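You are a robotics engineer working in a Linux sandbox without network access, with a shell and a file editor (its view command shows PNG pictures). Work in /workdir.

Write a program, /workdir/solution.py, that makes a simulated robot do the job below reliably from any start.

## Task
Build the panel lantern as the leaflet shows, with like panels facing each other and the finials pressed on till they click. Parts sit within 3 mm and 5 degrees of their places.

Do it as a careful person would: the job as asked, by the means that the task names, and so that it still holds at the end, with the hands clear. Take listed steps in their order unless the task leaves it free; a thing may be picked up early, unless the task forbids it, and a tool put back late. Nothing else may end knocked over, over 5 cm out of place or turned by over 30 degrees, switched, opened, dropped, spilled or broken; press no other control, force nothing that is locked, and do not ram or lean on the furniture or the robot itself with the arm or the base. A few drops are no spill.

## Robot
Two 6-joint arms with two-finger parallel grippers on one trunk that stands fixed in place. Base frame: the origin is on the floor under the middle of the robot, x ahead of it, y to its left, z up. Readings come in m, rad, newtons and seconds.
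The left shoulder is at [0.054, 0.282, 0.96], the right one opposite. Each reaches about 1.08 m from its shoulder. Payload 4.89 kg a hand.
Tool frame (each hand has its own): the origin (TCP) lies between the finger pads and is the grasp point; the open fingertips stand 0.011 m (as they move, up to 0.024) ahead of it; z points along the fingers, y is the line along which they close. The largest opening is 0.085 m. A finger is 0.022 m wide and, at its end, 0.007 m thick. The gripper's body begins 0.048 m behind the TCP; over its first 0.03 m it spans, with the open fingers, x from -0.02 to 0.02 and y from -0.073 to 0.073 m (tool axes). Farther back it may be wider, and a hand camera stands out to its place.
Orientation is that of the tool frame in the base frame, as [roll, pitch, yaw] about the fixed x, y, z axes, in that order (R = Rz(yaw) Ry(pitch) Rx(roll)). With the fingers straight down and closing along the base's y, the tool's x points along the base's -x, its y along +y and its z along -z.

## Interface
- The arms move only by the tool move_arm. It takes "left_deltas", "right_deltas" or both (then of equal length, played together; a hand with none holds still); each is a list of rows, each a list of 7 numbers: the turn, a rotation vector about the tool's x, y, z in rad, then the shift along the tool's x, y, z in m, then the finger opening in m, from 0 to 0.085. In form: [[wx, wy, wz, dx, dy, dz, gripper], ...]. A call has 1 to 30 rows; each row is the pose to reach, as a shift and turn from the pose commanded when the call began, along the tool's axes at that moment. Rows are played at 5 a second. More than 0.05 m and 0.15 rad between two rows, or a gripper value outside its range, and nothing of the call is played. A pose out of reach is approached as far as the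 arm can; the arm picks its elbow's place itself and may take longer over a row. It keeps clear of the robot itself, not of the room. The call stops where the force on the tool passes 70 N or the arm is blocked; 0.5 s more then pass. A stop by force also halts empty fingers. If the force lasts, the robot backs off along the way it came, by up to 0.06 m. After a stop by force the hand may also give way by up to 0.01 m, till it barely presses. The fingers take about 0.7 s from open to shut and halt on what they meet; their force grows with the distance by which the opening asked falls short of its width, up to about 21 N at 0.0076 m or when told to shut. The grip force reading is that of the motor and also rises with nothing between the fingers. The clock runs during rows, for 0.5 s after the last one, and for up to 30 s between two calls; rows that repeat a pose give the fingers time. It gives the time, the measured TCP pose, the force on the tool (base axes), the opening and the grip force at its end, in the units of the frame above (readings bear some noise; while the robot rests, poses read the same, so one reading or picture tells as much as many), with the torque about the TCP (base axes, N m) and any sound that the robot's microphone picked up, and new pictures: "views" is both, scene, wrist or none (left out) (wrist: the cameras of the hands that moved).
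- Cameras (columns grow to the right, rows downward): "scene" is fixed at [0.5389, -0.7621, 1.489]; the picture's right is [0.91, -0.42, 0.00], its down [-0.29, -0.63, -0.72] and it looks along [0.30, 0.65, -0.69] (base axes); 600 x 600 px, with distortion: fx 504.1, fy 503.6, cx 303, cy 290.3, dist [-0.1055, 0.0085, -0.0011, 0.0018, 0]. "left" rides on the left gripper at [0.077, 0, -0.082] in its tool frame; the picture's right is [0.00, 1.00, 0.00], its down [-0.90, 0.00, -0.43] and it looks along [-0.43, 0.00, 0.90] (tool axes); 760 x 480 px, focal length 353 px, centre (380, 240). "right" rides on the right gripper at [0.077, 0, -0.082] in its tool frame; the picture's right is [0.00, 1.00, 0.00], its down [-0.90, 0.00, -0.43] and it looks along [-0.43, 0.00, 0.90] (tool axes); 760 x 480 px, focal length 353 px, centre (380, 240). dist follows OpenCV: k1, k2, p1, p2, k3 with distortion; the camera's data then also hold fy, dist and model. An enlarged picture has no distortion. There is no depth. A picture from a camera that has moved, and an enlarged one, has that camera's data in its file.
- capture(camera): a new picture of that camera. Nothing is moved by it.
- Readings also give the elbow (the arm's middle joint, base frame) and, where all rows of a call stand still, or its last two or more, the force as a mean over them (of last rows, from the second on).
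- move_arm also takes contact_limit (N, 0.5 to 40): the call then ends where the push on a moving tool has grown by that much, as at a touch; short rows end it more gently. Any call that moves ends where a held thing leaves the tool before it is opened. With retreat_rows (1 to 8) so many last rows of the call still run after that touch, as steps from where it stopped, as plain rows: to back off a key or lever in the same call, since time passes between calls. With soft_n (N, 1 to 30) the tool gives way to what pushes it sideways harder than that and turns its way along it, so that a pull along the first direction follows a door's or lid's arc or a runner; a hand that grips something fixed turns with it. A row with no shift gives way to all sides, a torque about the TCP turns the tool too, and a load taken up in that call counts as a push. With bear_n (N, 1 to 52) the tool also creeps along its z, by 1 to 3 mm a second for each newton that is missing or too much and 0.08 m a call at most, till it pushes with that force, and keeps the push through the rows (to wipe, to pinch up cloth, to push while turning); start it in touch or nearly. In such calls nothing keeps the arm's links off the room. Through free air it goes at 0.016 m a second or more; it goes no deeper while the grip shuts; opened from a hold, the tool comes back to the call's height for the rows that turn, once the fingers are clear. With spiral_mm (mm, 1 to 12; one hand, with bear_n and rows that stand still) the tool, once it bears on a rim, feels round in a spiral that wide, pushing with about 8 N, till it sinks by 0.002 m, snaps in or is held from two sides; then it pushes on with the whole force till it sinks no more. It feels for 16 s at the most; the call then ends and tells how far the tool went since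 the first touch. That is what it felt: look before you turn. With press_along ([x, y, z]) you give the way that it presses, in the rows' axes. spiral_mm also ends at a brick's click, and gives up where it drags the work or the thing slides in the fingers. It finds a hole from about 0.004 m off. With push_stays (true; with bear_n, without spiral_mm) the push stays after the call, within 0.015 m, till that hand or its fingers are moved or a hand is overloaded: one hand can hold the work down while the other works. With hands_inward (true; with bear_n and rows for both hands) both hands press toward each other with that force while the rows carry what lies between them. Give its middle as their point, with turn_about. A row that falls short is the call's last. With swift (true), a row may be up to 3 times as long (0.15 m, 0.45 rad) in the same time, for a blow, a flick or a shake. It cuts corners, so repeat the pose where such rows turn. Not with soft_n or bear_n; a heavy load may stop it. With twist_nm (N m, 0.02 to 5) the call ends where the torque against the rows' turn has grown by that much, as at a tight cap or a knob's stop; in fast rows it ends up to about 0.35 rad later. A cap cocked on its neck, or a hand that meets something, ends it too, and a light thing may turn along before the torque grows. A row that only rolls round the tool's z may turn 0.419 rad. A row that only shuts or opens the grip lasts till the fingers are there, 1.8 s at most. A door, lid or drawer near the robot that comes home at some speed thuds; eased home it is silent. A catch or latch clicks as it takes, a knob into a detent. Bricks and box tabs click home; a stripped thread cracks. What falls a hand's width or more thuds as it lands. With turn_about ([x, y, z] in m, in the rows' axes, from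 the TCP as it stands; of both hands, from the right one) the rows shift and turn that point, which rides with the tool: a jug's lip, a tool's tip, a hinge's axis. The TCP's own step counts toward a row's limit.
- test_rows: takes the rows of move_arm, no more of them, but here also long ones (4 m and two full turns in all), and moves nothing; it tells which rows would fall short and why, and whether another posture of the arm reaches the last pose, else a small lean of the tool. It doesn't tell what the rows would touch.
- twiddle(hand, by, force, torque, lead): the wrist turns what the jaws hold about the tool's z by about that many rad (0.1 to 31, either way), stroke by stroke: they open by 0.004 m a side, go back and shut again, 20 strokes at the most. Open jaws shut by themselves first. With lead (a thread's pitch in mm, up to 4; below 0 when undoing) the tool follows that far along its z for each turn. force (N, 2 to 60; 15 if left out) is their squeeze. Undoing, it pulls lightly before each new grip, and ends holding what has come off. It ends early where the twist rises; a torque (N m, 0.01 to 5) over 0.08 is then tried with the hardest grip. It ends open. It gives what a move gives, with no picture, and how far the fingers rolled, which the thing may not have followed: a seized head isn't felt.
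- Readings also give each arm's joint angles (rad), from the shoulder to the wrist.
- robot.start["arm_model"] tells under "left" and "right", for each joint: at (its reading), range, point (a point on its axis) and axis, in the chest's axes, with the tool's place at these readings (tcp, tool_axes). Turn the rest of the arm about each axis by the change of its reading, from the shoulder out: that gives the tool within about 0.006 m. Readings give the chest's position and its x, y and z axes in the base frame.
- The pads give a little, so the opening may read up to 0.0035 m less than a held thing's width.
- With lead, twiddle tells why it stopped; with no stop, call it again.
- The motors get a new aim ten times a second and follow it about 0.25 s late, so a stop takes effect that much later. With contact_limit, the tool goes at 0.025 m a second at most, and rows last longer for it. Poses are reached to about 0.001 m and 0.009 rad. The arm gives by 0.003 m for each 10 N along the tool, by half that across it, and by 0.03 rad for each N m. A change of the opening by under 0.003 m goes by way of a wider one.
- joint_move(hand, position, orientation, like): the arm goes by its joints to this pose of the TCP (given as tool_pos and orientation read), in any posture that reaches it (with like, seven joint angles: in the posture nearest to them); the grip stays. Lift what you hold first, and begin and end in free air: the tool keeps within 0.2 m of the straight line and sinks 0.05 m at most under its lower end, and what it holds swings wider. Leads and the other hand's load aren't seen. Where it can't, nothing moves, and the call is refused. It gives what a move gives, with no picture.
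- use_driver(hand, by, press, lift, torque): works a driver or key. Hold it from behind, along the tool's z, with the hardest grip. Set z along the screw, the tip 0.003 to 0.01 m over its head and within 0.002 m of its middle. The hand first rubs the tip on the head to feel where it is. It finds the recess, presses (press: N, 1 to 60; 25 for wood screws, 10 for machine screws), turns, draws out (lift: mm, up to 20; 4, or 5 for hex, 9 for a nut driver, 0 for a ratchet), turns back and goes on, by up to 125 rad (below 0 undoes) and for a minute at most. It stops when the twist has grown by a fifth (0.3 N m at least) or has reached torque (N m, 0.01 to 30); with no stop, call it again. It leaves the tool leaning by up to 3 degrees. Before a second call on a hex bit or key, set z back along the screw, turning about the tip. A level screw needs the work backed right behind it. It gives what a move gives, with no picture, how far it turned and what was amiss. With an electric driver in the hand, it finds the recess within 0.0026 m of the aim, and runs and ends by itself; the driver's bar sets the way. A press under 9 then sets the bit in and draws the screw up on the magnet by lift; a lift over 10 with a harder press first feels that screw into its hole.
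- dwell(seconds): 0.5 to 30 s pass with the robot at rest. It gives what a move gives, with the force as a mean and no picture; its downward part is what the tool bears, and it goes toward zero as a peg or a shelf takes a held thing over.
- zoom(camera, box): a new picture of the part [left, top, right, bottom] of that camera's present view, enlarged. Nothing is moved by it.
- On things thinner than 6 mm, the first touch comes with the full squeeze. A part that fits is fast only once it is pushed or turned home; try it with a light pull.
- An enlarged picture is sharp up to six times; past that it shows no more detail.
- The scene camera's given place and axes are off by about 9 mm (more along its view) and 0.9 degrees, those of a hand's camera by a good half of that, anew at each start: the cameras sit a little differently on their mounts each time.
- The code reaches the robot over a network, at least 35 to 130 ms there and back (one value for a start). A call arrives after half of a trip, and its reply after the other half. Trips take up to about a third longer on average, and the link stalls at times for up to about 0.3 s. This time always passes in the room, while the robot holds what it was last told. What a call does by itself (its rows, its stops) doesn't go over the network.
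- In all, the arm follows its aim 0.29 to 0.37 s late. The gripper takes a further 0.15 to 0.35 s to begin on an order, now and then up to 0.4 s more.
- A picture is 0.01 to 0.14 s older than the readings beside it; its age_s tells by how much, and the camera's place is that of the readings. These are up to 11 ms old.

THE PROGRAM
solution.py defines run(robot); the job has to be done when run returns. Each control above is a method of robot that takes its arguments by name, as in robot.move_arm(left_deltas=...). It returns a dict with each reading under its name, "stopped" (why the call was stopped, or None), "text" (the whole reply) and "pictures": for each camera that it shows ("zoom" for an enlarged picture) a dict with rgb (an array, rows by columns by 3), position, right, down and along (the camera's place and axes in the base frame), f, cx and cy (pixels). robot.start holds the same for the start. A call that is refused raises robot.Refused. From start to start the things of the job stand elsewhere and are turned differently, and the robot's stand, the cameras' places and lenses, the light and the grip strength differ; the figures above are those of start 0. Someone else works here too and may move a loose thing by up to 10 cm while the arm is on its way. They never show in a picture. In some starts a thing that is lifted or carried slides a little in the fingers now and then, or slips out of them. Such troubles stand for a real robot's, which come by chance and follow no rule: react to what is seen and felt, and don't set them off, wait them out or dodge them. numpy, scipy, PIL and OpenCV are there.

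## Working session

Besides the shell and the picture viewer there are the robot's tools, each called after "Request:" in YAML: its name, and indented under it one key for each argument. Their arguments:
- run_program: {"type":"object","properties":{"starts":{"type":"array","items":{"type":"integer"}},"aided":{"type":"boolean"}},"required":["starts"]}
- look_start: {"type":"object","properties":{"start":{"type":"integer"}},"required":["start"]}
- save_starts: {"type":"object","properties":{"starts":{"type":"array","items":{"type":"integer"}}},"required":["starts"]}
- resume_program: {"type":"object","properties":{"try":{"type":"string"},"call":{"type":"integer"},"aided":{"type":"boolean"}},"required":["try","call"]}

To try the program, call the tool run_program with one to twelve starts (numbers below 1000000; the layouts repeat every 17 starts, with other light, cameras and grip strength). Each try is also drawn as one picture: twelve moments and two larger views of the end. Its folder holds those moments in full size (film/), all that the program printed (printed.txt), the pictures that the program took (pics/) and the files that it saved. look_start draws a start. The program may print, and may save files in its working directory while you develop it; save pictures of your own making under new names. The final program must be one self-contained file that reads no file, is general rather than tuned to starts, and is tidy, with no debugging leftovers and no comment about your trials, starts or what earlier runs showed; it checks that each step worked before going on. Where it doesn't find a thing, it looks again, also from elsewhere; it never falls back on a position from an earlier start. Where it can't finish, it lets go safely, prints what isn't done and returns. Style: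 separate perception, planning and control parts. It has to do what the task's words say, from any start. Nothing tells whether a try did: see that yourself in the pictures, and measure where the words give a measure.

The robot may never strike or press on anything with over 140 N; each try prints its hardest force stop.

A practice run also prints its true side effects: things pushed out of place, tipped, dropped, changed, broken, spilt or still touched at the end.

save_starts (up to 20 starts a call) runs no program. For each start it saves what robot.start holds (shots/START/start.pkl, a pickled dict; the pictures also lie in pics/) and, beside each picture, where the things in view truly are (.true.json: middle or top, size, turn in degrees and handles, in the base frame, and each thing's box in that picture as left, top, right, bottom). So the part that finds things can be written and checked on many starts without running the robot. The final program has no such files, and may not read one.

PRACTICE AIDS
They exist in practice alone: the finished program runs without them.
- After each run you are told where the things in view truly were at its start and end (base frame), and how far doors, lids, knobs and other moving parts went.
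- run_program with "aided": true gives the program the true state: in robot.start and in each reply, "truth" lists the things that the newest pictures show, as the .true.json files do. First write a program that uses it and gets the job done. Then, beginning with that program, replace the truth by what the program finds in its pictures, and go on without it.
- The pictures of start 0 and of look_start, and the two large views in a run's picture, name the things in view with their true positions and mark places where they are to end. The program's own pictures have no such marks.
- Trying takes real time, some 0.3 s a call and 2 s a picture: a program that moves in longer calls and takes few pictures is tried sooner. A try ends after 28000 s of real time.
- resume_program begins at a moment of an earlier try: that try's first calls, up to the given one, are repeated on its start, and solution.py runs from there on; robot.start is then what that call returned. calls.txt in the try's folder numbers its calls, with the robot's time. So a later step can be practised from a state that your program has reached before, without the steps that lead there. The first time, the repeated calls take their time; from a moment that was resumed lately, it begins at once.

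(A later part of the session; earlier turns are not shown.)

```bash
cd /workdir/work/src; cat g_job.py f2_hands.py
```

```text
# ======================================================================================
# The job
# ======================================================================================

LOOSE_PARTS = {DIFFUSER: 1, CHIMNEY: 1, CANDLE: 1, FINIAL: 4}  # large ones first: they hide small ones
OVERVIEWS = ((0.68, 0.27, 1.17), (0.6, 0.2, 1.3), (0.75, 0.4, 1.25))  # places of the left camera
CALIBRATION_VIEWS = ((-10, 0, 0.3), (35, 22, 0.27), (-30, 30, 0.4), (-75, 8, 0.29), (10, 35, 0.33), (-45, 5, 0.36))
TABLE_PATCHES = [(x, y) for x in (-0.15, 0.12) for y in (-0.42, -0.14, 0.14, 0.42)]
TRIES = 8


class Job:
    def __init__(self, robot):
        self.scene = Scene()
        self.hands = Hands(robot, self.scene)
        self.failures = []  # the transfers that went wrong in the present step
        self.drags = 0  # how often a part has been dragged in it
        self.random = np.random.default_rng(0)  # so that a second search looks from other places

    def survey(self):
        """Finds the board, calibrates the cameras on it and finds all parts."""
        scene, views = self.scene, self.find_board()
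        scene.unexplored = carried(join(block((-0.3, 0.3), (-0.7, 0.7), (TABLE_LEVEL, 0.065)),
                                        block((0.2, 0.5), (-0.5, 0.5), (TABLE_LEVEL, 0.26))), scene.site)
        racked = join(*(part.boxes for part in scene.parts if part.shape not in (BASE, HOLDERS)))
        for plan in (CALIBRATION_VIEWS[:4], CALIBRATION_VIEWS[4:]):
            views += self.calibration_views(plan)
            poses = calibrate(views, scene.site, carried(racked, np.linalg.inv(scene.site)))
            if poses:
                break
        else:
            raise Mishap('the base is not seen well enough')
        scene.lay_out(poses[BASE])
        scene.lay_out(poses[BASE], rack_colours(views, scene))
        scene.parts.append(Part(CROWN, poses[CROWN]))
        scene.parts += filter(None, [find_leaflet(views, scene)])
        for shape, count in LOOSE_PARTS.items():
            find_parts(shape, count, spots(shape, views, scene)[:count + 2], views, scene)
        for shape, count in LOOSE_PARTS.items():
            self.search(shape, count, scene.site[:3, 3], views)
        scene.unexplored = join()

    def find_board(self):
        axes = turn(EY, 8) @ FINGERS_DOWN
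        views = []
        for x, y, z in OVERVIEWS:
            for side, arm in self.hands.arms.items():
                pose = moved(axes, (x, SIDES[side] * y - 0.05, z) - apply(axes, CAMERA_MOUNT[:3, 3]))
                if self.hands.travel(arm, pose):
                    views.append(self.hands.look(arm))
                    arm.camera.balance(views[-1].rgb)
            site = find_board(views[-2:])
            if site is not None:
                self.scene.lay_out(site)
                return views[-2:]
        raise Mishap('the board is not to be seen')

    def calibration_views(self, plan):
        views = []
        for side, arm in self.hands.arms.items():
            self.hands.park(self.hands.other(arm))
            for heading, tilt, distance in plan:
                axes = turn(UP, SIDES[side] * heading) @ turn(EY, -tilt) @ FINGERS_DOWN
                pose = moved(axes, apply(self.scene.site, -0.04 * EY) - apply(axes @ CAMERA_MOUNT, distance * UP))
                if self.hands.travel(arm, pose):
                    views.append(self.hands.look(arm))
        return views

    def search(self, shape, count, near, views=()):
        """Looks over the table, from `near` outward, until so many loose parts of this shape are known."""
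        scene, views, tried = self.scene, list(views), [np.full(3, np.inf)]
        plan = np.transpose(TABLE_PATCHES) + self.random.uniform(-0.03, 0.03, (2, 1))
        patches = sorted(scene.floor(*plan), key=lambda patch: np.linalg.norm(patch - near))
        for patch in [None if views else np.r_[near[:2], patches[0][2]], *patches]:
            if len(scene.loose(shape)) >= count:
                break
            region = None if patch is None else corners(box(patch, (0.2, 0.24, 0.02)))
            fresh = [] if patch is None else self.hands.views_of(region, 0.32, 2, enlarged=False, steepness=0.75)
            views += fresh
            for spot in spots(shape, views, scene)[:count + 1] if shape in BULK else ():
                if len(scene.loose(shape)) < count and np.linalg.norm(tried - spot, axis=1).min() > 0.015:
                    tried.append(spot)
                    find_parts(shape, 1, [spot], self.close_views(shape, spot), scene)
            if fresh and len(scene.loose(shape)) < count:
                self.track_down(shape, patch + 0.05 * UP, fresh)

    def track_down(self, shape, near, views):
        """Adds a part to the scene that the views show near this point, however it lies."""
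        scene = self.scene
        part, vote = hunt(shape, near, 0.09, views, scene)
        for _ in range(2):
            if vote < 0.06:
                return
            scene.parts.append(part)
            views = views[-3:] + self.hands.views_of(part.points, 0.26, 3, part)
            scene.parts.remove(part)
            part, vote = hunt(shape, part.middle, 0.03, views, scene)
            found = settle(part, views, scene)
            if vote > 0.04 and found.count > 60 and found.score + 0.1 * vote > SURE + 0.02:
                scene.parts.append(Part(shape, found.pose, astray=True))
                return

    def close_views(self, shape, spot, subject=None):
        size = 1.3 * max(BULK[shape][1], shape.height)
        return self.hands.views_of(corners(box(spot + size / 2 * UP, np.full(3, size))), 0.2, 2, subject)

    def inspect(self, part):
        """Takes a close look at a part. Returns whether it is there."""
        scene, floor = self.scene, self.scene.floor_under(part)
        if part.shape in BULK and part.points[:, 2].min() < floor[2] + 0.015:
            views, known = self.close_views(part.shape, floor, part), scene.things(part)
            found = settle(part, views, scene) if part.astray else identify(part.shape, floor, views, known)
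            part.pose = found.pose if found.score > SURE else part.pose
            return found.score > SURE
        views = self.hands.views_of(part.points, 0.25, 2, part)
        heights = np.outer((0, 0.008, 0.016, 0.024, 0.032), UP)
        return refit(part, views, scene, 0.0012, 1.5, least=0.45, shifts=heights).score > 0.45

    def locate(self, part, poses):
        """Looks for a part at these poses, and returns whether it is at one of them. If it isn't, it is
        struck from the scene and searched for on the table."""
        near = part.middle
        for pose in poses:
            part.pose = pose
            if self.inspect(part):
                return True
        self.scene.parts.remove(part)
        self.search(part.shape, len(self.scene.loose(part.shape)) + 1, near)
        return False

    def sits(self, part, place, views):
        """Whether the part is in its place. Where the views do not show that, a closer look decides."""
        expected = part.pose
        found = refit(part, views, self.scene, 0.001, 1.2, least=0.4, shifts=np.outer((0, 0.007), UP))
        return (found.score > 0.4 and place.holds(part)) or (self.locate(part, [expected]) and place.holds(part))

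    def plan(self, part, places):
        """The best transfer to the first of the places that allows one. Grips that have failed count less."""
        obstacles = self.scene.obstacles(part)
        picks = plan_picks(part, obstacles)
        for pick in picks:
            pick.cost += 0.7 * sum(map(pick.resembles, self.failures))
        transfers = (transfer for place in places for transfer in plan_transfers(picks, place, obstacles)[:6])
        return next((transfer for transfer in transfers if has_route(transfer, obstacles)), None)

    def choose(self, seat):
        """The loose part that is best taken to the seat. One that is nearly in it comes first, and so does
        one that is astray, unless it has to wait till the others are out of its way."""
        def distance(part):
            return np.linalg.norm(part.middle - Part(seat.shape, seat.home).middle)

        parts = sorted(self.scene.loose(seat.shape), key=distance)
        if len(parts) == 1 or distance(parts[0]) < 0.05:
            return parts[0]
        for part in parts:
            if part.astray and (distance(part) < 0.12 or plan_picks(part, self.scene.obstacles(part))):
                return part
        transfers = [transfer for part in parts if (transfer := self.plan(part, [seat]))]
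        return min(transfers, key=lambda t: t.cost + distance(t.part)).part if transfers else parts[0]

    def carry_out(self, transfer):
        """Moves a part to its place, and returns whether it sits there."""
        hands, part, place = self.hands, transfer.part, transfer.place
        arm = hands.arms[transfer.side]
        origin, home = part.pose @ transfer.pick_turn, place.home @ transfer.place_turn
        try:
            hands.pick(transfer)
            hands.insert(transfer)
        except Mishap:
            self.failures.append(transfer)
            self.recover(transfer, origin, home)
            raise
        arm.let_go(transfer.how)
        if part.shape is FINIAL and place.posts and not arm.clicked:
            raise Mishap('the finial has come loose again')
        part.pose, part.astray, views = home, False, hands.both_views(part.points)
        refit_supports(place.supports[:1], views, self.scene)
        return self.sits(part, place, views)

    def recover(self, transfer, origin, home):
        """Leaves the hand empty and clear after a mishap, and finds out where the part is."""
        arm, part, place = self.hands.arms[transfer.side], transfer.part, None
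        if arm.load:
            back = Spot(part.shape, origin, max(transfer.lift - SLIDE - 0.01, 0.008))
            spots = free_spots(self.scene, part)
            place = self.hands.put_down(transfer, [back, *spots] if part.shape in BULK else [*spots, back])
        arm.let_go(transfer.how)
        if place:
            part.astray = part.astray and place is back
        guesses = [Part(part.shape, pose) for pose in ([place.home] if place else [origin, home])]
        self.locate(part, [guess.pose for guess in guesses if np.hypot(*(guess.middle - part.middle)[:2]) < 0.04])

    def set_aside(self, part):
        transfer = self.plan(part, free_spots(self.scene, part))
        if transfer:
            self.carry_out(transfer)
        return transfer is not None

    def drag_free(self, part):
        """Drags a part to where it can be taken. Returns whether there was a way to."""
        ways = list(itertools.islice(plan_drags(part, self.scene), 2 * self.drags + 2))
        for side, touch, by in ways[2 * self.drags:] or ways:
            self.drags += 1
            if self.hands.drag(side, touch, by):
                part.pose = moved(part.pose, by)
                self.locate(part, [])
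                return True
        return False

    def clear_the_way(self):
        """Fetches the finials that the finished lantern would put out of reach."""
        for part in self.scene.loose(FINIAL):
            picks = plan_picks(part, join(self.scene.obstacles(part), finished_lantern(self.scene)))
            if min((pick.cost for pick in picks), default=np.inf) > 2.5 and self.locate(part, [part.pose]):
                self.set_aside(part)

    def install(self, shape, number):
        """Makes one try at a step of the leaflet, or at what has to be done before it."""
        scene, seat = self.scene, Seat(self.scene, shape, number)
        if not scene.loose(shape):
            self.search(shape, 1, scene.site[:3, 3])
        if not scene.loose(shape):
            raise Mishap(f'no {shape.name} is to be found')
        part = self.choose(seat)
        if shape in BULK and not self.locate(part, [part.pose]):
            raise Mishap(f'the {shape.name} is not where it was')
        if shape is FINIAL or not seat.holds(part):
            transfer = self.plan(part, [seat])
            if not transfer or (part.astray and transfer.style[0]):
                if self.make_room(part) or not transfer:
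                    raise Mishap(f'the {shape.name} cannot be taken straight to its place')
            if not self.carry_out(transfer):
                raise Mishap(f'the {shape.name} does not sit in its place')
        scene.built[shape, number] = part

    def make_room(self, part):
        """Sets a part aside, or else the nearest loose part that can be. Returns whether there was one."""
        def distance(other):
            return np.linalg.norm(other.middle - part.middle)

        others = [other for shape in HANDLING for other in self.scene.loose(shape)
                  if other is part or other.astray or shape in BULK]
        near = sorted((other for other in others if distance(other) < 0.15), key=distance)
        return any(self.set_aside(other) or ((other.astray or other is part) and self.drag_free(other))
                   for other in near)

    def review_frame(self):
        """Looks over the open lantern, and takes back the steps whose parts are found elsewhere."""
        scene = self.scene
        views = self.hands.views_of(apply(scene.base.pose, corners(box(0.07 * UP, np.full(3, 0.14)))), 0.28, 2)
        refit_supports([scene.base], views, scene)
        for step, part in list(scene.built.items()):
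            if fit(part.shape, part.pose, views, scene.things(part), 0.001, 1.2).refuted:
                count = len(scene.loose(part.shape))
                del scene.built[step]
                if not self.locate(part, [part.pose]) and len(scene.loose(part.shape)) == count:
                    scene.parts.append(part)
                    scene.built[step] = part

    def review_top(self):
        """Looks over the top of the lantern, and takes back the steps whose parts have been put out of place."""
        scene, crown = self.scene, self.scene.built[CROWN, 0]
        views = self.hands.views_of(np.vstack([crown.points, crown.points + 0.025 * UP]), 0.24, 2, crown)
        refit_supports([crown], views, scene)
        for step, part in list(scene.built.items()):
            if part.shape in (DIFFUSER, FINIAL):
                del scene.built[step]
                if self.sits(part, Seat(scene, *step), views):
                    scene.built[step] = part

    def assemble(self):
        """Takes the steps that are not done yet, in their order."""
        built, tries = self.scene.built, dict.fromkeys(BUILD_ORDER, 0)
        while step := next((step for step in BUILD_ORDER if step not in built), None):
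            tries[step] += 1 if self.scene.loose(step[0]) else 3  # a search of the table takes long
            if tries[step] > TRIES:
                raise Mishap(f'the {step[0].name} could not be fitted')
            try:
                self.install(*step)
                self.failures, self.drags = [], 0
            except Mishap as mishap:
                print(f'Trying again: {mishap}.')
                if built and (CROWN, 0) not in built:
                    self.review_frame()

    def build(self):
        self.survey()
        with contextlib.suppress(Mishap):
            self.clear_the_way()
        for _ in range(2):
            if len(self.scene.built) < len(BUILD_ORDER):
                self.assemble()
                self.review_top()


def run(robot):
    job = Job(robot)
    try:
        job.build()
    except Mishap as mishap:
        print(f'Giving up: {mishap}.')
    for arm in job.hands.arms.values():
        with contextlib.suppress(Mishap):
            job.hands.park(arm)
    missing = [shape.name for shape, number in BUILD_ORDER if (shape, number) not in job.scene.built]
    print(f'Not done: {", ".join(missing)}.' if missing else 'The lantern is built.')
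# ======================================================================================
# Control: both arms in the scene
# ======================================================================================

ARM_MARGIN = 0.015  # extra room that is kept between the arms
ENTRY_FORCE, DRAG_FORCE, SEATING_FORCE, CLICK_FORCES = 2, 3, 5, (3, 6, 12)  # newtons
MEASURES, PLUNGES = 5, 7  # how often a load is measured at its place, and tried after each time


class Hands:
    """Moving about, looking, taking and setting down."""

    def __init__(self, robot, scene):
        self.scene = scene
        self.arms = {side: Arm(robot, side) for side in SIDES}

    def other(self, arm):
        return next(other for other in self.arms.values() if other is not arm)

    def nearer(self, point):
        return self.arms['left' if point[1] > 0 else 'right']

    def look(self, arm, points=None):
        return arm.look(points, join(arm.bulk(), self.other(arm).bulk()))

    def both_views(self, points):
        return [self.look(arm, points) for arm in self.arms.values()]

    def route(self, arm, goal, beyond=()):
        """A way to the goal, if there is one and the other arm leaves it and the poses beyond it free."""
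        other = grown(self.other(arm).bulk(), ARM_MARGIN)
        if clearance(arm_boxes(arm.side, np.array([goal, *beyond]), arm.hand, arm.load_boxes), other).min() < 0.005:
            return None
        obstacles = join(self.scene.obstacles(arm.load), other)
        return plan_route(arm.side, arm.aim, goal, arm.hand, arm.load_boxes, obstacles)

    def park(self, arm):
        """Takes an arm out of the way. Returns whether it has moved there."""
        route = distance_between(arm.pose, HOMES[arm.side]) > 0.02 and self.route(arm, HOMES[arm.side])
        return bool(route) and arm.swing_through(route)

    def travel(self, arm, goal, beyond=(), opening=None):
        """Takes the arm to the goal; the arms make room for each other if need be. Returns whether it got there."""
        if opening is not None and opening < arm.opening:
            arm.set_fingers(opening)
        route = self.route(arm, goal, beyond)
        for mover in (self.other(arm), arm, self.other(arm)):
            if not route and (mover is arm or not mover.load) and self.park(mover):
                route = self.route(arm, goal, beyond)
        if not (route and arm.swing_through(route)):
            return False
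        arm.set_fingers(arm.opening if opening is None else opening)
        return True

    def face(self, arm, points, distance, earlier=(), subject=None, ahead=(), steepness=0.35):
        """Takes the arm to a place with a good view of the points, across the earlier lines of sight and
        clear of the poses that the other arm has ahead of it. Returns whether it found one."""
        other = self.other(arm)
        obstacles = join(self.scene.obstacles(), grown(other.bulk(*ahead), ARM_MARGIN))
        blockers = join(self.scene.things(subject), other.bulk())
        poses = plan_views(arm.side, arm.aim, points, distance, earlier, obstacles, blockers, steepness)
        return any(self.travel(arm, pose, opening=WIDE_OPEN) for pose in poses[:5])

    def views_of(self, points, distance, count, subject=None, steepness=0.6, enlarged=True):
        """Views of the points from so many sides."""
        middle, views = points.mean(0), []
        for _ in range(count):
            earlier = [unit(middle - view.eye) for view in views]
            for arm in (self.nearer(middle), self.other(self.nearer(middle))):
                if self.face(arm, points, distance, earlier, subject, steepness=steepness):
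                    views.append(self.look(arm, points if enlarged else None))
                    break
        return views

    def pick(self, transfer):
        """Takes the part and lifts it free."""
        arm, part = self.arms[transfer.side], transfer.part
        beyond = [transfer.pick, transfer.lifted]
        if not self.travel(arm, transfer.approach(), beyond, transfer.how.opening):
            raise Mishap(f'there is no way to the {part.shape.name}')
        found = refit(part, [self.look(arm, part.points)], self.scene, (0.0007, 0.0007, 0.0003), 0.5)
        if found.refuted:
            raise Mishap(f'the {part.shape.name} is not where it was')
        goal, near = transfer.pick, transfer.approach(0.6)
        arrived = arm.play([*between(arm.aim, near, 0.005), *between(near, goal, 0.004)], contact_limit=4)
        if not arrived and distance_between(arm.pose, goal) > 0.003:
            raise Mishap(f'the hand met something on its way to the {part.shape.name}')
        arm.grasp(part, transfer.grip, goal, 0.005 + 0.02 * abs(transfer.pitch[1, 2]))
        if not arm.move(moved(arm.aim, transfer.lift * UP), 0.004, contact_limit=10):
            raise Mishap(f'the {part.shape.name} does not come free')

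    def drag(self, side, touch, by):
        """Presses the shut fingertips on a part and draws it along. Returns whether the hand got there."""
        arm = self.arms[side]
        if not self.travel(arm, withdrawn(touch), [touch, moved(touch, by)], 0.0):
            return False
        if arm.move(moved(touch, 0.016 * UP), 0.005, contact_limit=ENTRY_FORCE):
            arm.move(moved(touch, -0.008 * UP), 0.0015, contact_limit=ENTRY_FORCE)
            arm.move(moved(arm.aim, by), 0.005, bear_n=DRAG_FORCE, press_along=(-arm.aim[2, :3]).tolist())
        arm.move(withdrawn(arm.aim), 0.008)
        return True

    def measure(self, arm, place):
        """Finds the load in the fingers, and what it is to be set on, in the same two pictures. Returns the
        fits of the latter. The load may have slid downward, as the hand is now or as it was at the grasp."""
        part = arm.load
        views = self.both_views(np.vstack([part.points, place.points]))
        supports = refit_supports(place.supports, views, self.scene)
        now, then = (arm.pose[:3, :3] @ unit(pose[2, :3] * [-1, 0, -1]) for pose in (arm.pose, arm.grasped_at))
        ways = [now, then] if angle_between(now, then) > 20 else [now]
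        slides = [length * way for way in ways for length in (0.002, 0.01, 0.018, 0.026)]
        if refit(part, views, self.scene, (0.0013, 0.0005, 0.0013), (0.7, 1.5, 1), arm.pose, 0.35, slides).score < 0.45:
            refit(part, views, self.scene, (0.003, 0.001, 0.003), (1.5, 5, 1.5), arm.pose, 0.45, slides)
        arm.grip = np.linalg.solve(part.pose, arm.pose)
        return supports

    def insert(self, transfer):
        """Carries the load to its place and feels it in, until it is as deep as it has to be."""
        arm, place, part = self.arms[transfer.side], transfer.place, transfer.part
        helper, tools = self.other(arm), transfer.track @ arm.grip
        ahead = [*tools, withdrawn(tools[-1], rise=transfer.how.rise)]
        if not self.travel(arm, tools[0], ahead):
            raise Mishap(f'there is no way to the place of the {part.shape.name}')
        points = np.vstack([place.points, *[part.middle] * 4])
        sights = [UP, part.pose[:3, 0]] if part.shape in PANELS else [unit(points.mean(0) - arm.eye)]
        for _ in range(MEASURES):
            self.face(helper, points, 0.22, sights, part, ahead)
            sights.append(unit(points.mean(0) - helper.eye))
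            supports = self.measure(arm, place)
            if part.shape is not FINIAL and any(found.refuted for found in supports[1:]):
                raise Mishap('a post is not where it was')
            if not transfer.adapt(arm.grip):
                raise Mishap(f'the {part.shape.name} has slid so that its place is out of reach')
            track = transfer.track
            for pose in track[:2]:
                arm.move(pose @ arm.grip)
            if self.feel_in(arm, track) and self.in_grooves(arm, transfer) and self.send_home(arm, transfer):
                return
            arm.rise(track)
        raise Mishap(f'the {part.shape.name} does not go in')

    def feel_in(self, arm, track):
        """Lowers the load lightly, at one point after another round the mouth, until it engages.
        Gives up at once where it meets something too high up: then it is not where it was measured."""
        search = Search()
        for _ in range(PLUNGES):
            _, _, mouth, engaged, _ = moved(track, search.offset)
            arm.lower(ENTRY_FORCE, (moved(mouth, 0.003 * UP), 0.003), (moved(mouth, -0.003 * UP), 0.001))
            tried = (arm.load.pose - mouth)[:3, 3] + search.offset
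            if tried[2] > 0.004:
                break
            if tried[2] < -0.0012 and arm.lower(ENTRY_FORCE + 1, (engaged, 0.0015)) < 0.0015:
                return True
            search.rule_out(tried)
            arm.rise([moved(mouth, max(0.003, tried[2] + 0.003) * UP), mouth, engaged])
        return False

    def in_grooves(self, arm, transfer):
        """Checks on an engaged panel: one that has missed a groove pushes its posts apart."""
        place = transfer.place
        if not (place.shape in PANELS and place.posts):
            return True
        span, upright = np.linalg.norm(np.subtract(*place.tops)), [post.pose for post in place.posts]
        for post in place.posts:
            post.pose = place.leaning(transfer.style[1], place.home) @ post.pose
        self.measure(arm, place)
        spread = np.linalg.norm(np.subtract(*place.tops)) - span
        for post, pose in zip(place.posts, upright):
            post.pose = pose
        return spread < 0.002

    def send_home(self, arm, transfer):
        """Takes an engaged load down the rest of its way. Returns whether it got there."""
        place, part = transfer.place, arm.load
        *_, engaged, end = transfer.track
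        end = moved(end, (part.pose - engaged)[:3, 3] * [1, 1, 0] * (part.shape not in PANELS))
        if transfer.style[0]:
            return arm.lower(SEATING_FORCE, (end, 0.004)) < 0.004
        if (part.pose - end)[2, 3] > 0.008 and arm.lower(SEATING_FORCE, (moved(end, 0.004 * UP), 0.004)) > 0.004:
            return False
        if part.shape is FINIAL and place.posts:
            for force in CLICK_FORCES:
                if not arm.clicked:
                    arm.lower(force, (moved(end, -0.001 * (1 + force) * UP), 0.001))
            return arm.clicked
        arm.lower(ENTRY_FORCE + 1, (moved(end, -0.004 * UP), 0.001))
        return (part.pose - end)[2, 3] < max(0.004, 0.07 * place.depth)

    def put_down(self, transfer, places):
        """Sets the load down in the first of the places that the present grip allows, and returns that.
        Failing this, it lowers the load until it rests on something."""
        arm, part = self.arms[transfer.side], transfer.part
        obstacles, held = self.scene.obstacles(part), [replace(transfer, grip=arm.grip)]
        options = (option for place in places for option in plan_transfers(held, place, obstacles))
        for option in itertools.islice(options, 2):
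            with contextlib.suppress(Mishap):
                if arm.load:
                    self.insert(option)
                    return option.place
        if arm.load:
            arm.lower(ENTRY_FORCE, (moved(part.pose, -0.25 * UP), 0.004))
        return None
```

```bash
cd /workdir/work/src; cat f1_arm.py e1_grasps.py
```

```text
# ======================================================================================
# Control: one arm
# ======================================================================================

class Mishap(Exception):
    """Something did not go as planned."""


class Arm:
    """An arm with its gripper and camera. Poses are given in the frame that both arms share."""

    def __init__(self, robot, side):
        self.robot, self.side, self.camera = robot, side, Camera()
        self.opening = WIDE_OPEN
        self.load = self.grip = None  # the part in the fingers, and the tool's pose in the part's frame
        self.grasped_at = None  # the tool's pose when it took the load
        self.clicked = False  # whether a catch was heard to take, and not to give way since
        self.note(robot.start)
        self.commanded = self.reading  # rows count from this pose, which no reading tells exactly
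        self.plain_picture = robot.start['pictures'][side]

    def call(self, control, **arguments):
        try:
            return control(**arguments)
        except self.robot.Refused as refusal:
            raise Mishap(f'the robot refused: {refusal}') from refusal

    def note(self, reply):
        position, angles, force, self.width = (
            reply[f'{self.side}_{name}'] for name in ('tool_pos', 'orientation', 'wrist_force', 'gripper_width'))
        self.reading = frame(position, Rotation.from_euler('xyz', angles).as_matrix())
        self.force = np.linalg.norm(force)
        for sound in re.findall(r'snap|click|pop', ' '.join(re.findall(r'heard.*', reply['text']))):
            self.clicked = sound != 'pop'

    @property
    def pose(self):
        return self.camera.offset @ self.reading

    @property
    def aim(self):
        return self.camera.offset @ self.commanded

    @property
    def eye(self):
        return (self.pose @ CAMERA_MOUNT)[:3, 3]

    @property
    def hand(self):
        return whole_hand(np.clip(self.width, 0, WIDE_OPEN))

    @property
    def load_boxes(self):
        return carried(self.load.shape.boxes, np.linalg.inv(self.grip)) if self.load else join()

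    def bulk(self, *poses):
        """The arm's boxes where it is, and at these poses."""
        return join(*arm_boxes(self.side, np.array([self.pose, *poses]), self.hand))

    def play(self, poses, **options):
        """Runs through the poses, a row each. Returns whether the robot went all the way."""
        path = np.linalg.solve(self.camera.offset, np.array([self.aim, *poses, poses[-1]]))
        length, stopped = distance_between(path[:-1], path[1:]).sum(), None
        while len(path) > 1 and not stopped:
            steps = difference(path[0], path[1:31])
            count = 1 + np.cumprod(np.linalg.norm(np.diff(steps[:, 3:], axis=0), axis=1) < 0.148).sum()
            rows = np.c_[steps[:, 3:], steps[:, :3], np.full(len(steps), self.opening)][:count]
            reply = self.call(self.robot.move_arm, **{f'{self.side}_deltas': rows.tolist()}, views='none', **options)
            self.note(reply)
            self.commanded, stopped = path[count], reply['stopped']
            if stopped:
                way = np.array([pose for a, b in zip(path, path[1:count + 1]) for pose in (a, *between(a, b, 0.0002))])
                self.commanded = way[np.argmin(distance_between(way, self.reading))]
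            path = path[count:]
        self.follow_reading(length, 'measured one' in (stopped or '') or 'bear_n' in options)
        self.follow_load()
        return not stopped

    def follow_reading(self, length, anew):
        """After a free move the reading scatters about the commanded pose, and so tells a little of it.
        A turn that is too large for scatter shows that the commanded pose has drifted."""
        miss = difference(self.commanded, self.reading)
        if anew or (self.force < 2 and distance_between(self.commanded, self.reading) > 0.011):
            self.commanded = self.reading
        elif self.force < 2 and length > 0.002:
            hint = np.clip(miss, -0.003, 0.003) * np.repeat([0.4, 0.25 * (length > 0.1)], 3)
            drift = (miss - np.clip(miss, -0.0045, 0.0045)) * np.repeat([0, 1], 3)
            self.commanded = self.commanded @ displacement(hint + drift)

    def follow_load(self):
        part = self.load
        if part:
            part.pose = self.pose @ np.linalg.inv(self.grip)
            if self.width < 0.5 * HANDLING[part.shape].width:
                self.load = None
                raise Mishap(f'the {part.shape.name} slipped out of the fingers')

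    def move(self, goal, step=0.02, **options):
        return self.play(between(self.aim, goal, step), **options)

    def swing_through(self, route):
        """Returns whether the arm got there. One that is held up goes back the way it came."""
        stops = [self.aim, *route]
        poses = [self.aim, *(pose for a, b in zip(stops, stops[1:]) for pose in (*swing_rows(self.side, a, b), b))]
        if self.play(poses[1:-1]) and distance_between(self.pose, route[-1]) < 0.02:
            return True
        way_back = poses[max(np.argmin(distance_between(np.array(poses), self.pose)) - 1, 0)::-1]
        self.play(between(self.aim, way_back[0], 0.02) + way_back[1:])
        return False

    def set_fingers(self, opening):
        if opening != self.opening:
            self.opening = opening
            self.play([self.aim])

    def grasp(self, part, grip, planned, spare):
        """Shuts the fingers. They centre the part; in their own plane the hand's miss stays in the grip."""
        self.set_fingers(0.0)
        width = HANDLING[part.shape].width
        if not max(width - 0.005, 0.5 * width) < self.width < width + spare:
            raise Mishap(f'the fingers closed to {1000 * self.width:.0f} mm on the {part.shape.name}')
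        self.load, self.grasped_at, self.clicked = part, self.pose, False
        self.grip = grip @ displacement(difference(planned, self.pose) * [1, 0, 1, 0, 1, 0])

    def let_go(self, how):
        """Opens the fingers and draws the hand back."""
        self.load = None
        self.set_fingers(how.opening)
        self.move(withdrawn(self.aim, rise=how.rise), 0.008)

    def lower(self, force, *legs):
        """Takes the load along the legs, each a pose and the length of the steps to it, until it meets
        so much force. Returns its height over the last pose."""
        poses = [self.aim]
        for pose, step in legs:
            poses += between(poses[-1], pose @ self.grip, step)
        self.play(poses[1:], contact_limit=force)
        return (self.load.pose - legs[-1][0])[2, 3]

    def rise(self, track):
        """Raises the load along its track, to the first pose of that."""
        above = [pose for pose in track[:0:-1] if pose[2, 3] > self.load.pose[2, 3] + 0.002]
        stops = [self.aim, *(pose @ self.grip for pose in (*above, track[0]))]
        self.play([pose for a, b in zip(stops, stops[1:]) for pose in between(a, b, 0.006)])

    def look(self, points, robot_boxes):
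        """A view that is enlarged round the points; all that the camera sees if there are none."""
        plain = self.plain_picture
        size = np.array(plain['rgb'].shape[1::-1])
        low, share = np.zeros(2), 1.0
        if points is not None:
            local = apply(np.linalg.inv(self.pose @ CAMERA_MOUNT @ self.camera.error), points)
            pixels = (plain['cx'], plain['cy']) + plain['f'] * local[:, :2] / np.maximum(local[:, 2:], 0.01)
            pixels = np.clip(pixels, 0, size)
            share = np.clip(((np.ptp(pixels, axis=0) + 50) / size).max(), 0.2, 1)
            low = np.clip((pixels.min(0) + pixels.max(0) - share * size) / 2, 0, (1 - share) * size)
        reply = self.call(self.robot.zoom, camera=self.side, box=[round(v) for v in (*low, *(low + share * size))])
        return View(reply['pictures']['zoom'], self.camera, robot_boxes)


# ======================================================================================
# Planning: where the parts belong, and how to take them there
# ======================================================================================

BUILD_ORDER = [(CANDLE, 0), (CHIMNEY, 0), *((POST, k) for k in range(4)), (BLUE_PANEL, 0), (BLUE_PANEL, 1),
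               (RED_PANEL, 2), (RED_PANEL, 3), (CROWN, 0), (DIFFUSER, 0), *((FINIAL, k) for k in range(4))]
SLOTS = ((0, 1), (2, 3), (0, 2), (1, 3))  # the pairs of posts between which the panels go
PANELS = (BLUE_PANEL, RED_PANEL)
CROWN_LEVEL = SHOULDER - TENON
# By how much each part sinks into its place, and at which height over it it is measured.
SINKING = {CANDLE: (RING_HEIGHT, 0.033), CHIMNEY: (RING_HEIGHT, 0.067), POST: (TENON, 0.045),
           **{panel: (CROWN_LEVEL, 0.149) for panel in PANELS}, CROWN: (POST_HEIGHT - SHOULDER, 0.046),
           DIFFUSER: (PLUG_HEIGHT, 0.033), FINIAL: (0.012, 0.034)}
# How far above its place a panel may be let go and by how much it may lean, the gentlest way first.
PANEL_STYLES = ((0, 0), (0.012, 0), (0.024, 0), (0.024, 1.5), (0.04, 2), (0.055, 2.5), (0.07, 2.8), (0.07, 3.2))


def drawn_seat(shape, number):
    """A part's place in the frame of the base."""
    posts = np.multiply(QUADRANTS, PITCH)
    if shape in PANELS:
        a, b = posts[list(SLOTS[number])]
        return shift(*(a + b) / 2) @ turn(UP, 90 * (a[0] == b[0]))
    return {POST: shift(*posts[number], -TENON), CROWN: shift(z=CROWN_LEVEL),
            DIFFUSER: shift(z=CROWN_LEVEL + CROWN_HEIGHT - PLUG_HEIGHT),
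            FINIAL: shift(*posts[number], CROWN_LEVEL + CROWN_HEIGHT)}.get(shape, np.eye(4))


def spanning(frame_near, drawn, measured):
    """The frame, shifted and turned on the level, that lays the drawn points best on the measured ones."""
    a, b = (points[:, :2] - points[:, :2].mean(0) for points in (drawn, apply(np.linalg.inv(frame_near), measured)))
    turned = frame_near @ turn(UP, np.degrees(np.arctan2(np.sum(a[:, 0] * b[:, 1] - a[:, 1] * b[:, 0]), np.sum(a * b))))
    return moved(turned, (measured - apply(turned, drawn)).mean(0) * [1, 1, 0])


class Spot:
    """A plain place where a part may be set down. Its pose is given in the frame of its support, if any."""

    posts, aside, styles = (), 0, ((0, 0),)

    def __init__(self, shape, pose, depth=0.008, supports=()):
        self.shape, self.pose, self.supports = shape, pose, supports
        self.depth, self.hover = depth, depth + SLIDE + 0.01

    @property
    def home(self):
        """The part's pose when it is in."""
        return self.supports[0].pose @ self.pose if self.supports else self.pose

    @property
    def mouth(self):
        """The part's pose when it begins to go in."""
        return moved(self.home, self.depth * UP)

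    @property
    def points(self):
        """The region where the part meets its place, to be looked at."""
        own = Part(self.shape, self.mouth).points
        low, high = own.min(0), own.max(0)
        return corners(block(*zip(low - (0.008, 0.008, 0), (*high[:2] + 0.008, low[2] + 0.025))))

    def leaning(self, lean, pose):
        """The motion that tips things toward the robot, about the lower edge of a panel at this pose.
        At the end of the arm's reach a panel goes in like that, and its posts give way with it."""
        return pose @ turn(EX * np.sign(pose[0, 1]), lean) @ np.linalg.inv(pose)

    def track(self, drop=0.0, lean=0.0):
        """The part's poses on its way in: to be measured, hovering, entering, engaged and to be let go."""
        home, mouth = self.home, self.mouth
        hovering = moved(self.leaning(2.8 * lean, mouth) @ mouth, (self.hover - self.depth) * UP)
        inside = np.array([moved(mouth, -min(0.03, 0.7 * self.depth) * UP), moved(home, drop * UP)])
        return np.array([moved(hovering, self.aside), hovering, self.leaning(2 * lean, mouth) @ mouth,
                         *self.leaning(lean, home) @ inside])

    def holds(self, part):
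        """Whether the part sits here. It cannot be too low, so that is put down to the pictures."""
        offset = part.middle - Part(self.shape, self.home).middle
        offset[2] = max(offset[2] - 0.0007, 0)
        tilt = angle_between((part.pose @ self.shape.turns)[:, :3, 2], self.home[:3, 2]).min()
        return np.linalg.norm(offset) < 0.0027 and tilt < 4.2


class Seat(Spot):
    """A part's place on the lantern, as given by the parts that are there already."""

    def __init__(self, scene, shape, number):
        self.scene, self.shape, self.number = scene, shape, number
        self.depth, self.hover = SINKING[shape]
        posts = {CROWN: range(4), FINIAL: [number]}.get(shape, SLOTS[number] if shape in PANELS else [])
        self.posts = [scene.built[POST, k] for k in posts]
        self.supports = [scene.built[CROWN, 0] if shape in (DIFFUSER, FINIAL) else scene.base, *self.posts]
        self.drawn_posts = np.array([drawn_seat(POST, k)[:3, 3] for k in posts])
        if shape in PANELS:
            self.aside, self.styles = 0.022 * unit(scene.base.pose[:3, 3] - self.home[:3, 3]), PANEL_STYLES

    @property
    def tops(self):
        return np.array([apply(post.pose, POST_HEIGHT * UP) for post in self.posts])

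    @property
    def home(self):
        frame_below = self.supports[0].pose @ np.linalg.inv(drawn_seat(self.supports[0].shape, 0))
        home = frame_below @ drawn_seat(self.shape, self.number)
        if self.shape is FINIAL:  # its pin has some play in the crown
            return moved(home, np.clip((self.tops[0] - home[:3, 3]) * [1, 1, 0], -0.0012, 0.0012))
        return home

    @property
    def mouth(self):
        """Posts have some play, so it is their pins or the tops of their grooves that count."""
        if len(self.posts) < 2:
            return super().mouth
        meeting = self.tops
        if self.shape in PANELS:
            grooves = [(post.pose @ POST.turns @ (0.007, 0, SHOULDER, 1))[:, :3] for post in self.posts]
            meeting = np.array([ends[np.linalg.norm(ends - meeting.mean(0), axis=1).argmin()] for ends in grooves])
        below = spanning(self.scene.base.pose, self.drawn_posts, meeting)
        return moved(below @ drawn_seat(self.shape, self.number), self.depth * UP)


@dataclass(eq=False)
class Handling:
    """A family of grips."""
    width: float  # of the part between the pads
    opening: float
    grips: np.ndarray = None  # tool poses in the part's frame
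    costs: np.ndarray = None
    pitches: np.ndarray = None  # of the tool from its grip as it takes the part, which then swings into line
    sag: float = 0.0  # by which the part may hang lower for that
    rise: float = 1.0  # how far up the empty hand goes for each length that it is drawn back


def handling(shape, width, tilts, floors, overshoots=(0.009,), spots=(np.eye(4),), spare=0.018, toll=0):
    """All grips that lean by one of the tilts, with the pads' lowest corner at one of the floors and
    their tips so far past one of the spots. What comes earlier in each list is preferred."""
    found, breadth = [], np.ptp(corners(shape.boxes)[:, 0])
    for tilt, roll, *options in itertools.product(tilts, (0, 180), *map(enumerate, (floors, overshoots, spots))):
        ranks, (floor, overshoot, spot) = zip(*options)
        height = floor + overshoot * np.cos(np.radians(tilt)) + FINGER_WIDTH / 2 * np.sin(np.radians(tilt))
        grip = spot @ shift(z=height) @ turn(EY, -tilt) @ FINGERS_DOWN @ turn(UP, roll)
        cost = toll + np.dot(ranks, (0.3, 0.4, 0)) + 1.3 * abs(spot[0, 3]) / breadth + ((tilt - 30) / 55) ** 2
        found.append((grip @ shift(z=overshoot - fingertips(width)), cost))
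    grips, costs = map(np.array, zip(*found))
    free = clearance(carried(hand_boxes(width + 0.004), grips), shape.boxes) > 0.002
    return Handling(width, width + spare, grips[free], costs[free], np.tile(np.eye(4), (free.sum(), 1, 1)))


def scooping(opening=0.02):
    """Shallow grips on the edges of a panel that lies low. The hand is pitched to keep off the floor
    as one finger goes under the edge."""
    half, found = PANEL_WIDTH / 2, []
    edges = [*(shift(x, 0, PANEL_HEIGHT) for x in (0, -0.03)),
             *(shift(-half, 0, z) @ turn(EY, -slant) for z in (0.06, 0.09) for slant in (90, 55)),
             shift(0.005 - half, 0, PANEL_HEIGHT - 0.005) @ turn(EY, -45)]
    for edge, roll, depth, pitch in itertools.product(edges, (0, 180), (0.016, 0.011, 0.007), (0, 15, 27, 36, 45, 54)):
        to_edge = shift(z=fingertips(PANEL_THICKNESS) - depth)
        grip = edge @ FINGERS_DOWN @ turn(UP, roll) @ np.linalg.inv(to_edge)
        for sign in (-1, 1):
            pitched = to_edge @ turn(EX, sign * pitch) @ shift(y=sign * 0.007) @ np.linalg.inv(to_edge)
            if clearance(carried(whole_hand(opening), (grip @ pitched)[None]), RED_PANEL.boxes) > 0.001:
                found.append((grip, 3 - 100 * depth + (pitch / 45) ** 2, pitched))
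    return Handling(PANEL_THICKNESS, opening, *map(np.array, zip(*found)), sag=0.085, rise=0)


HANDLING = {
    CANDLE: handling(CANDLE, 0.038, range(0, 91, 15), [0.0095]),
    CHIMNEY: handling(CHIMNEY, 0.0508, range(0, 91, 15), [0.035]),
    POST: handling(POST, 0.018, (25, 40, 55, 70, 80, 90), (0.1, 0.075), (0.009, 0.004)),
    CROWN: handling(CROWN, 0.033, range(0, 61, 15), [-0.004], [0], [shift(y=-0.0586), shift(y=0.0586)]),
    DIFFUSER: handling(DIFFUSER, 0.018, range(0, 61, 15), [0.012], spots=[turn(UP, by) for by in range(0, 90, 15)]),
    FINIAL: handling(FINIAL, 0.02, (22, *range(0, 136, 15)), [0.003], (0.009, 0.006, 0.003), [shift(), shift(0.005)]),
    **dict.fromkeys(PANELS, handling(RED_PANEL, PANEL_THICKNESS, (0, 15, 30, 45, 55, 65, 71, 76),
                                     PANEL_HEIGHT - np.array([0.048, 0.036, 0.026, 0.018, 0.011]),
                                     spots=[shift(x) for x in (0, -0.015, -0.028, -0.04)]))}
MAKESHIFT = {  # further grips, for parts that are astray or hemmed in
    POST: handling(POST, 0.018, range(45, 136, 15), (0.09, 0.115, 0.07, 0.05, 0.03), (0.004, -0.001),
                   spare=0.009, toll=1),
    CROWN: handling(CROWN, 0.033, range(0, 46, 15), (-0.004, 0.0025), [0],
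                    [shift(x, y) for x in (0, -0.02, 0.02) for y in (-0.0586, 0.0586)], spare=0.011, toll=1),
    CANDLE: handling(CANDLE, 0.038, range(45, 166, 15), (0.003, -0.003), (0.006, 0.002), spare=0.012, toll=3),
    FINIAL: handling(FINIAL, 0.02, range(50, 131, 10), (0.003, -0.001, -0.005), (0.005, 0.002), spare=0.009, toll=3),
    **dict.fromkeys(PANELS, scooping())}
LEAST_REACH = 0.004


def withdrawn(poses, share=1.0, rise=1.0):
    """The tool poses drawn back and up in the plane of the pads, from where the hand comes to a part."""
    closing = poses[..., :3, 1]
    return moved(poses, 0.06 * share * unit(rise * unit(UP - closing * closing[..., 2:]) - poses[..., :3, 2]))


def reach_cost(slack):
    return np.where(slack > LEAST_REACH, 2 * ramp(slack, 0.06, 0) ** 2 + 3 * ramp(slack, 0.01, 0), np.inf)


def station_costs(side, how, shut, obstacles):
    """The cost of each track of tool poses, at whose last pose a part is taken or left."""
    opened = np.stack([withdrawn(shut[:, -1], share, how.rise) for share in (0, 0.4, 1)], 1)
    costs = reach_cost(joints_for(side, np.concatenate([shut, opened], 1))[1].min(1))
    for stations, opening in ((opened, how.opening), (shut, how.width)):
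        for fingers, least, ample in ((True, 0.0008, 0.005), (False, 0.003, 0.014)):
            live = np.isfinite(costs)
            stack = stations[live].reshape(-1, 4, 4)
            bulk = carried(finger_boxes(opening), stack) if fingers else arm_boxes(side, stack, hand_boxes(opening))
            gaps = clearance(bulk, obstacles, ample).reshape(-1, stations.shape[1]).min(1)
            costs[live] += np.where(gaps > least, (0.3 if fingers else 0.7) * ramp(gaps, ample, least), np.inf)
    return costs


def best_turns(side, how, track, turns, grips, obstacles):
    """For each grip, which of a part's equivalent turns suits the arm best on this track, and its cost."""
    tools = track @ turns[:, None] @ grips[:, None, None]
    costs = station_costs(side, how, tools.reshape(-1, *track.shape), obstacles).reshape(tools.shape[:2])
    costs += 0.05 * abs(joints_for(side, tools[:, :, -1])[0] - joints_for(side, HOMES[side])[0]).sum(-1)
    costs += 0.5 * (turns[:, 2, 2] < 0)
    return turns[costs.argmin(1)], costs.min(1)


def free_height(part, obstacles):
    """How far a part has to go straight up to be free."""
    heights = np.array([0.015, 0.02, 0.03, 0.045, 0.06, 0.09, 0.12, 0.135, 0.15, 0.16])
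    lifted = carried(part.shape.boxes, moved(part.pose, np.outer(heights, UP)))
    return min(heights[clearance(lifted, obstacles) > 0.006], default=heights[-1])


@dataclass
class Transfer:
    cost: float
    side: str
    part: Part
    how: Handling
    grip: np.ndarray  # the tool's pose in the part's frame, after the part's turn at either end
    pick_turn: np.ndarray
    pitch: np.ndarray  # of the tool as it takes the part
    lift: float
    place: Spot = None
    place_turn: np.ndarray = None
    style: tuple = (0, 0)

    @property
    def pick(self):
        return self.part.pose @ self.pick_turn @ self.grip @ self.pitch

    def approach(self, share=1.0):
        return withdrawn(self.pick, share, self.how.rise)

    @property
    def lifted(self):
        return moved(self.pick, self.lift * UP)

    @property
    def track(self):
        return self.place.track(*self.style) @ self.place_turn

    def adapt(self, grip):
        """Takes a bolder style if this grip leaves too little reach. Returns whether the place is in reach."""
        def slack(style):
            return joints_for(self.side, replace(self, style=style).track @ grip)[1].min()

        bolder = [style for style in self.place.styles if style >= self.style]
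        self.style = max(bolder, key=lambda style: min(slack(style), 1.5 * LEAST_REACH))
        return slack(self.style) > 0

    def resembles(self, other):
        return self.side == other.side and distance_between(self.grip @ self.pitch, other.grip @ other.pitch) < 0.03


def plan_picks(part, obstacles):
    """The ways in which the arms can take the part."""
    shape, height, picks = part.shape, free_height(part, obstacles) + SLIDE, []
    for how in filter(None, (HANDLING[shape], MAKESHIFT.get(shape))):
        track = moved(part.pose, np.outer((1, 0.25, 0), (height + how.sag) * UP))
        for side in SIDES:
            turns, costs = best_turns(side, how, track, shape.turns, how.grips @ how.pitches, obstacles)
            picks += [Transfer(cost, side, part, how, *option, height + how.sag)
                      for cost, *option in zip(costs + how.costs, how.grips, turns, how.pitches) if cost < np.inf]
        if picks and not part.astray:
            break
    return picks


def plan_transfers(picks, place, obstacles):
    """The picks by which a part can also be taken to this place, the best first."""
    transfers, families = [], dict.fromkeys((pick.side, pick.how) for pick in picks)
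    for style, (side, how) in itertools.product(place.styles, families):
        toll, bound = np.dot(style, (80, 0.5)), min((transfer.cost for transfer in transfers), default=np.inf)
        chosen = [pick for pick in picks if (pick.side, pick.how) == (side, how) and pick.cost + toll < bound + 1]
        if chosen:
            grips = np.array([pick.grip for pick in chosen])
            turns, costs = best_turns(side, how, place.track(*style), place.shape.turns, grips, obstacles)
            transfers += [replace(pick, cost=pick.cost + cost + toll, place=place, place_turn=place_turn, style=style)
                          for pick, place_turn, cost in zip(chosen, turns, costs) if cost < np.inf]
    return sorted(transfers, key=lambda transfer: transfer.cost)


DRAG_LENGTHS = (0.012, 0.03, 0.06, 0.09, 0.12, 0.16, 0.22)
DRAG_TURNS = np.array([turn(UP, heading) @ turn(EY, -tilt) @ FINGERS_DOWN @ turn(UP, roll) @ shift(z=-fingertips(0))
                       for tilt in (0, 20, 32, 42, 52, 62, 74) for heading in range(0, 360, 10 if tilt else 360)
                       for roll in range(0, 360, 45)])
SHUT_HAND = Handling(0, 0)


def touches_on(part, side, obstacles):
    """Tool poses in which an arm's shut fingertips rest on top of a part."""
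    eyes = [part.middle + share * (point - part.middle) + UP for point in part.points for share in (0.4, 0.75)]
    tops = [eye - UP * drop for eye in eyes if (drop := first_hits(eye, -UP[None], part.boxes)[0]) < np.inf]
    turns = moved(DRAG_TURNS, np.outer(abs(DRAG_TURNS[:, 2, :2]) @ (FINGER_WIDTH / 2, 0.007), UP))
    touches = np.concatenate([moved(turns, top) for top in np.unique(np.round(tops, 3), axis=0)])
    touches = np.random.default_rng(0).permutation(touches[joints_for(side, touches)[1] > LEAST_REACH])[:6000]
    return touches[np.isfinite(station_costs(side, SHUT_HAND, touches[:, None], obstacles))][:400]


def plan_drags(part, scene):
    """Ways to drag a part to where it can be taken, the shortest first: the arm, its pose and its shift."""
    obstacles = scene.obstacles(part)
    options = {side: touches for side in SIDES if len(touches := touches_on(part, side, obstacles))}
    least = min(clearance(part.boxes[None], obstacles)[0], 0) - 0.002
    for length, heading in itertools.product(DRAG_LENGTHS, range(0, 360, 30)) if options else ():
        by = length * (scene.site @ turn(UP, heading))[:3, 0]
        steps = np.outer(np.linspace(1, 0, 2 + int(length / 0.02)), by)
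        there = replace(part, pose=moved(part.pose, by))
        if (apply(np.linalg.inv(scene.site), there.middle)[0] < TABLE_X[0] + 0.025
                or clearance(carried(part.boxes, frame(steps)), obstacles).min() < least
                or len(plan_picks(there, obstacles)) < 5):
            continue
        for side, touches in options.items():
            tracks = np.stack([withdrawn(moved(touches, by)), *(moved(touches, step) for step in steps)], 1)
            ahead = ((touches @ shift(z=fingertips(0)))[:, :3, 3] - part.middle) @ unit(by)
            costs = station_costs(side, SHUT_HAND, tracks, obstacles) + 10 * abs(ahead + 0.015)
            costs += 2 * touches[:, 2, 2] + abs(touches[:, 2, 1])
            if costs.min() < np.inf:
                yield side, touches[costs.argmin()], by


def finished_lantern(scene):
    return join(*(carried(shape.boxes, scene.base.pose @ drawn_seat(shape, k)) for shape, k in BUILD_ORDER))


def holder_spots(scene, part):
    """The empty places in the holders that take such a part. A panel may also stand on its side."""
    shape, spots = part.shape, []
    if shape in PANELS:
        sideways = shift(z=PANEL_WIDTH / 2) @ turn(EY, 90) @ shift(z=-PANEL_HEIGHT / 2)
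        spots = [Spot(shape, way, SLOT_DEPTH, [slot]) for way in (np.eye(4), sideways) for slot in scene.loose(SLOT)]
    elif shape is POST:
        spots = [Spot(shape, scene.site @ rest, TENON) for rest in POST_RESTS]
    elif shape is CROWN:
        spots = [Spot(shape, scene.site @ CROWN_REST)]
    return [spot for spot in spots if not spot.holds(part)
            and clearance(carried(shape.boxes, spot.track()[:2]), scene.things(part)).min() > 0.005]


def floor_spots(scene, part):
    """The most open places for the part on the board in front of the base: upright, or else with its top
    toward the robot, or else as it lies."""
    shape = part.shape
    floor = scene.floor(*np.reshape(np.meshgrid((-0.165, -0.135), np.arange(-0.33, 0.09, 0.03)), (2, -1)))
    floor = floor[np.linalg.norm(floor - part.middle, axis=1) > 0.05]
    ways = [turn(EX, 90), turn(EX, -90)] if shape is POST else [np.eye(4)]
    if shape in (CANDLE, FINIAL) and part.pose[2, 2] < 0.5:
        ways += [turn(UP, heading) @ turn(EY, -90) for heading in (0, -50, 50)]
    for turned in (*(scene.site @ ways), *[part.pose] * (shape in BULK)):
        poses = set_on(shape, turned, floor)
        room = clearance(carried(shape.boxes, poses), scene.things(part), 0.04)
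        best = np.argsort(0.1 * abs(floor[:, 1]) - room)[:3]
        yield from (Spot(shape, poses[k]) for k in best if room[k] > 0.012)


def free_spots(scene, part):
    return [*holder_spots(scene, part), *(floor_spots(scene, part) if part.shape in (POST, *BULK) else ())]
```

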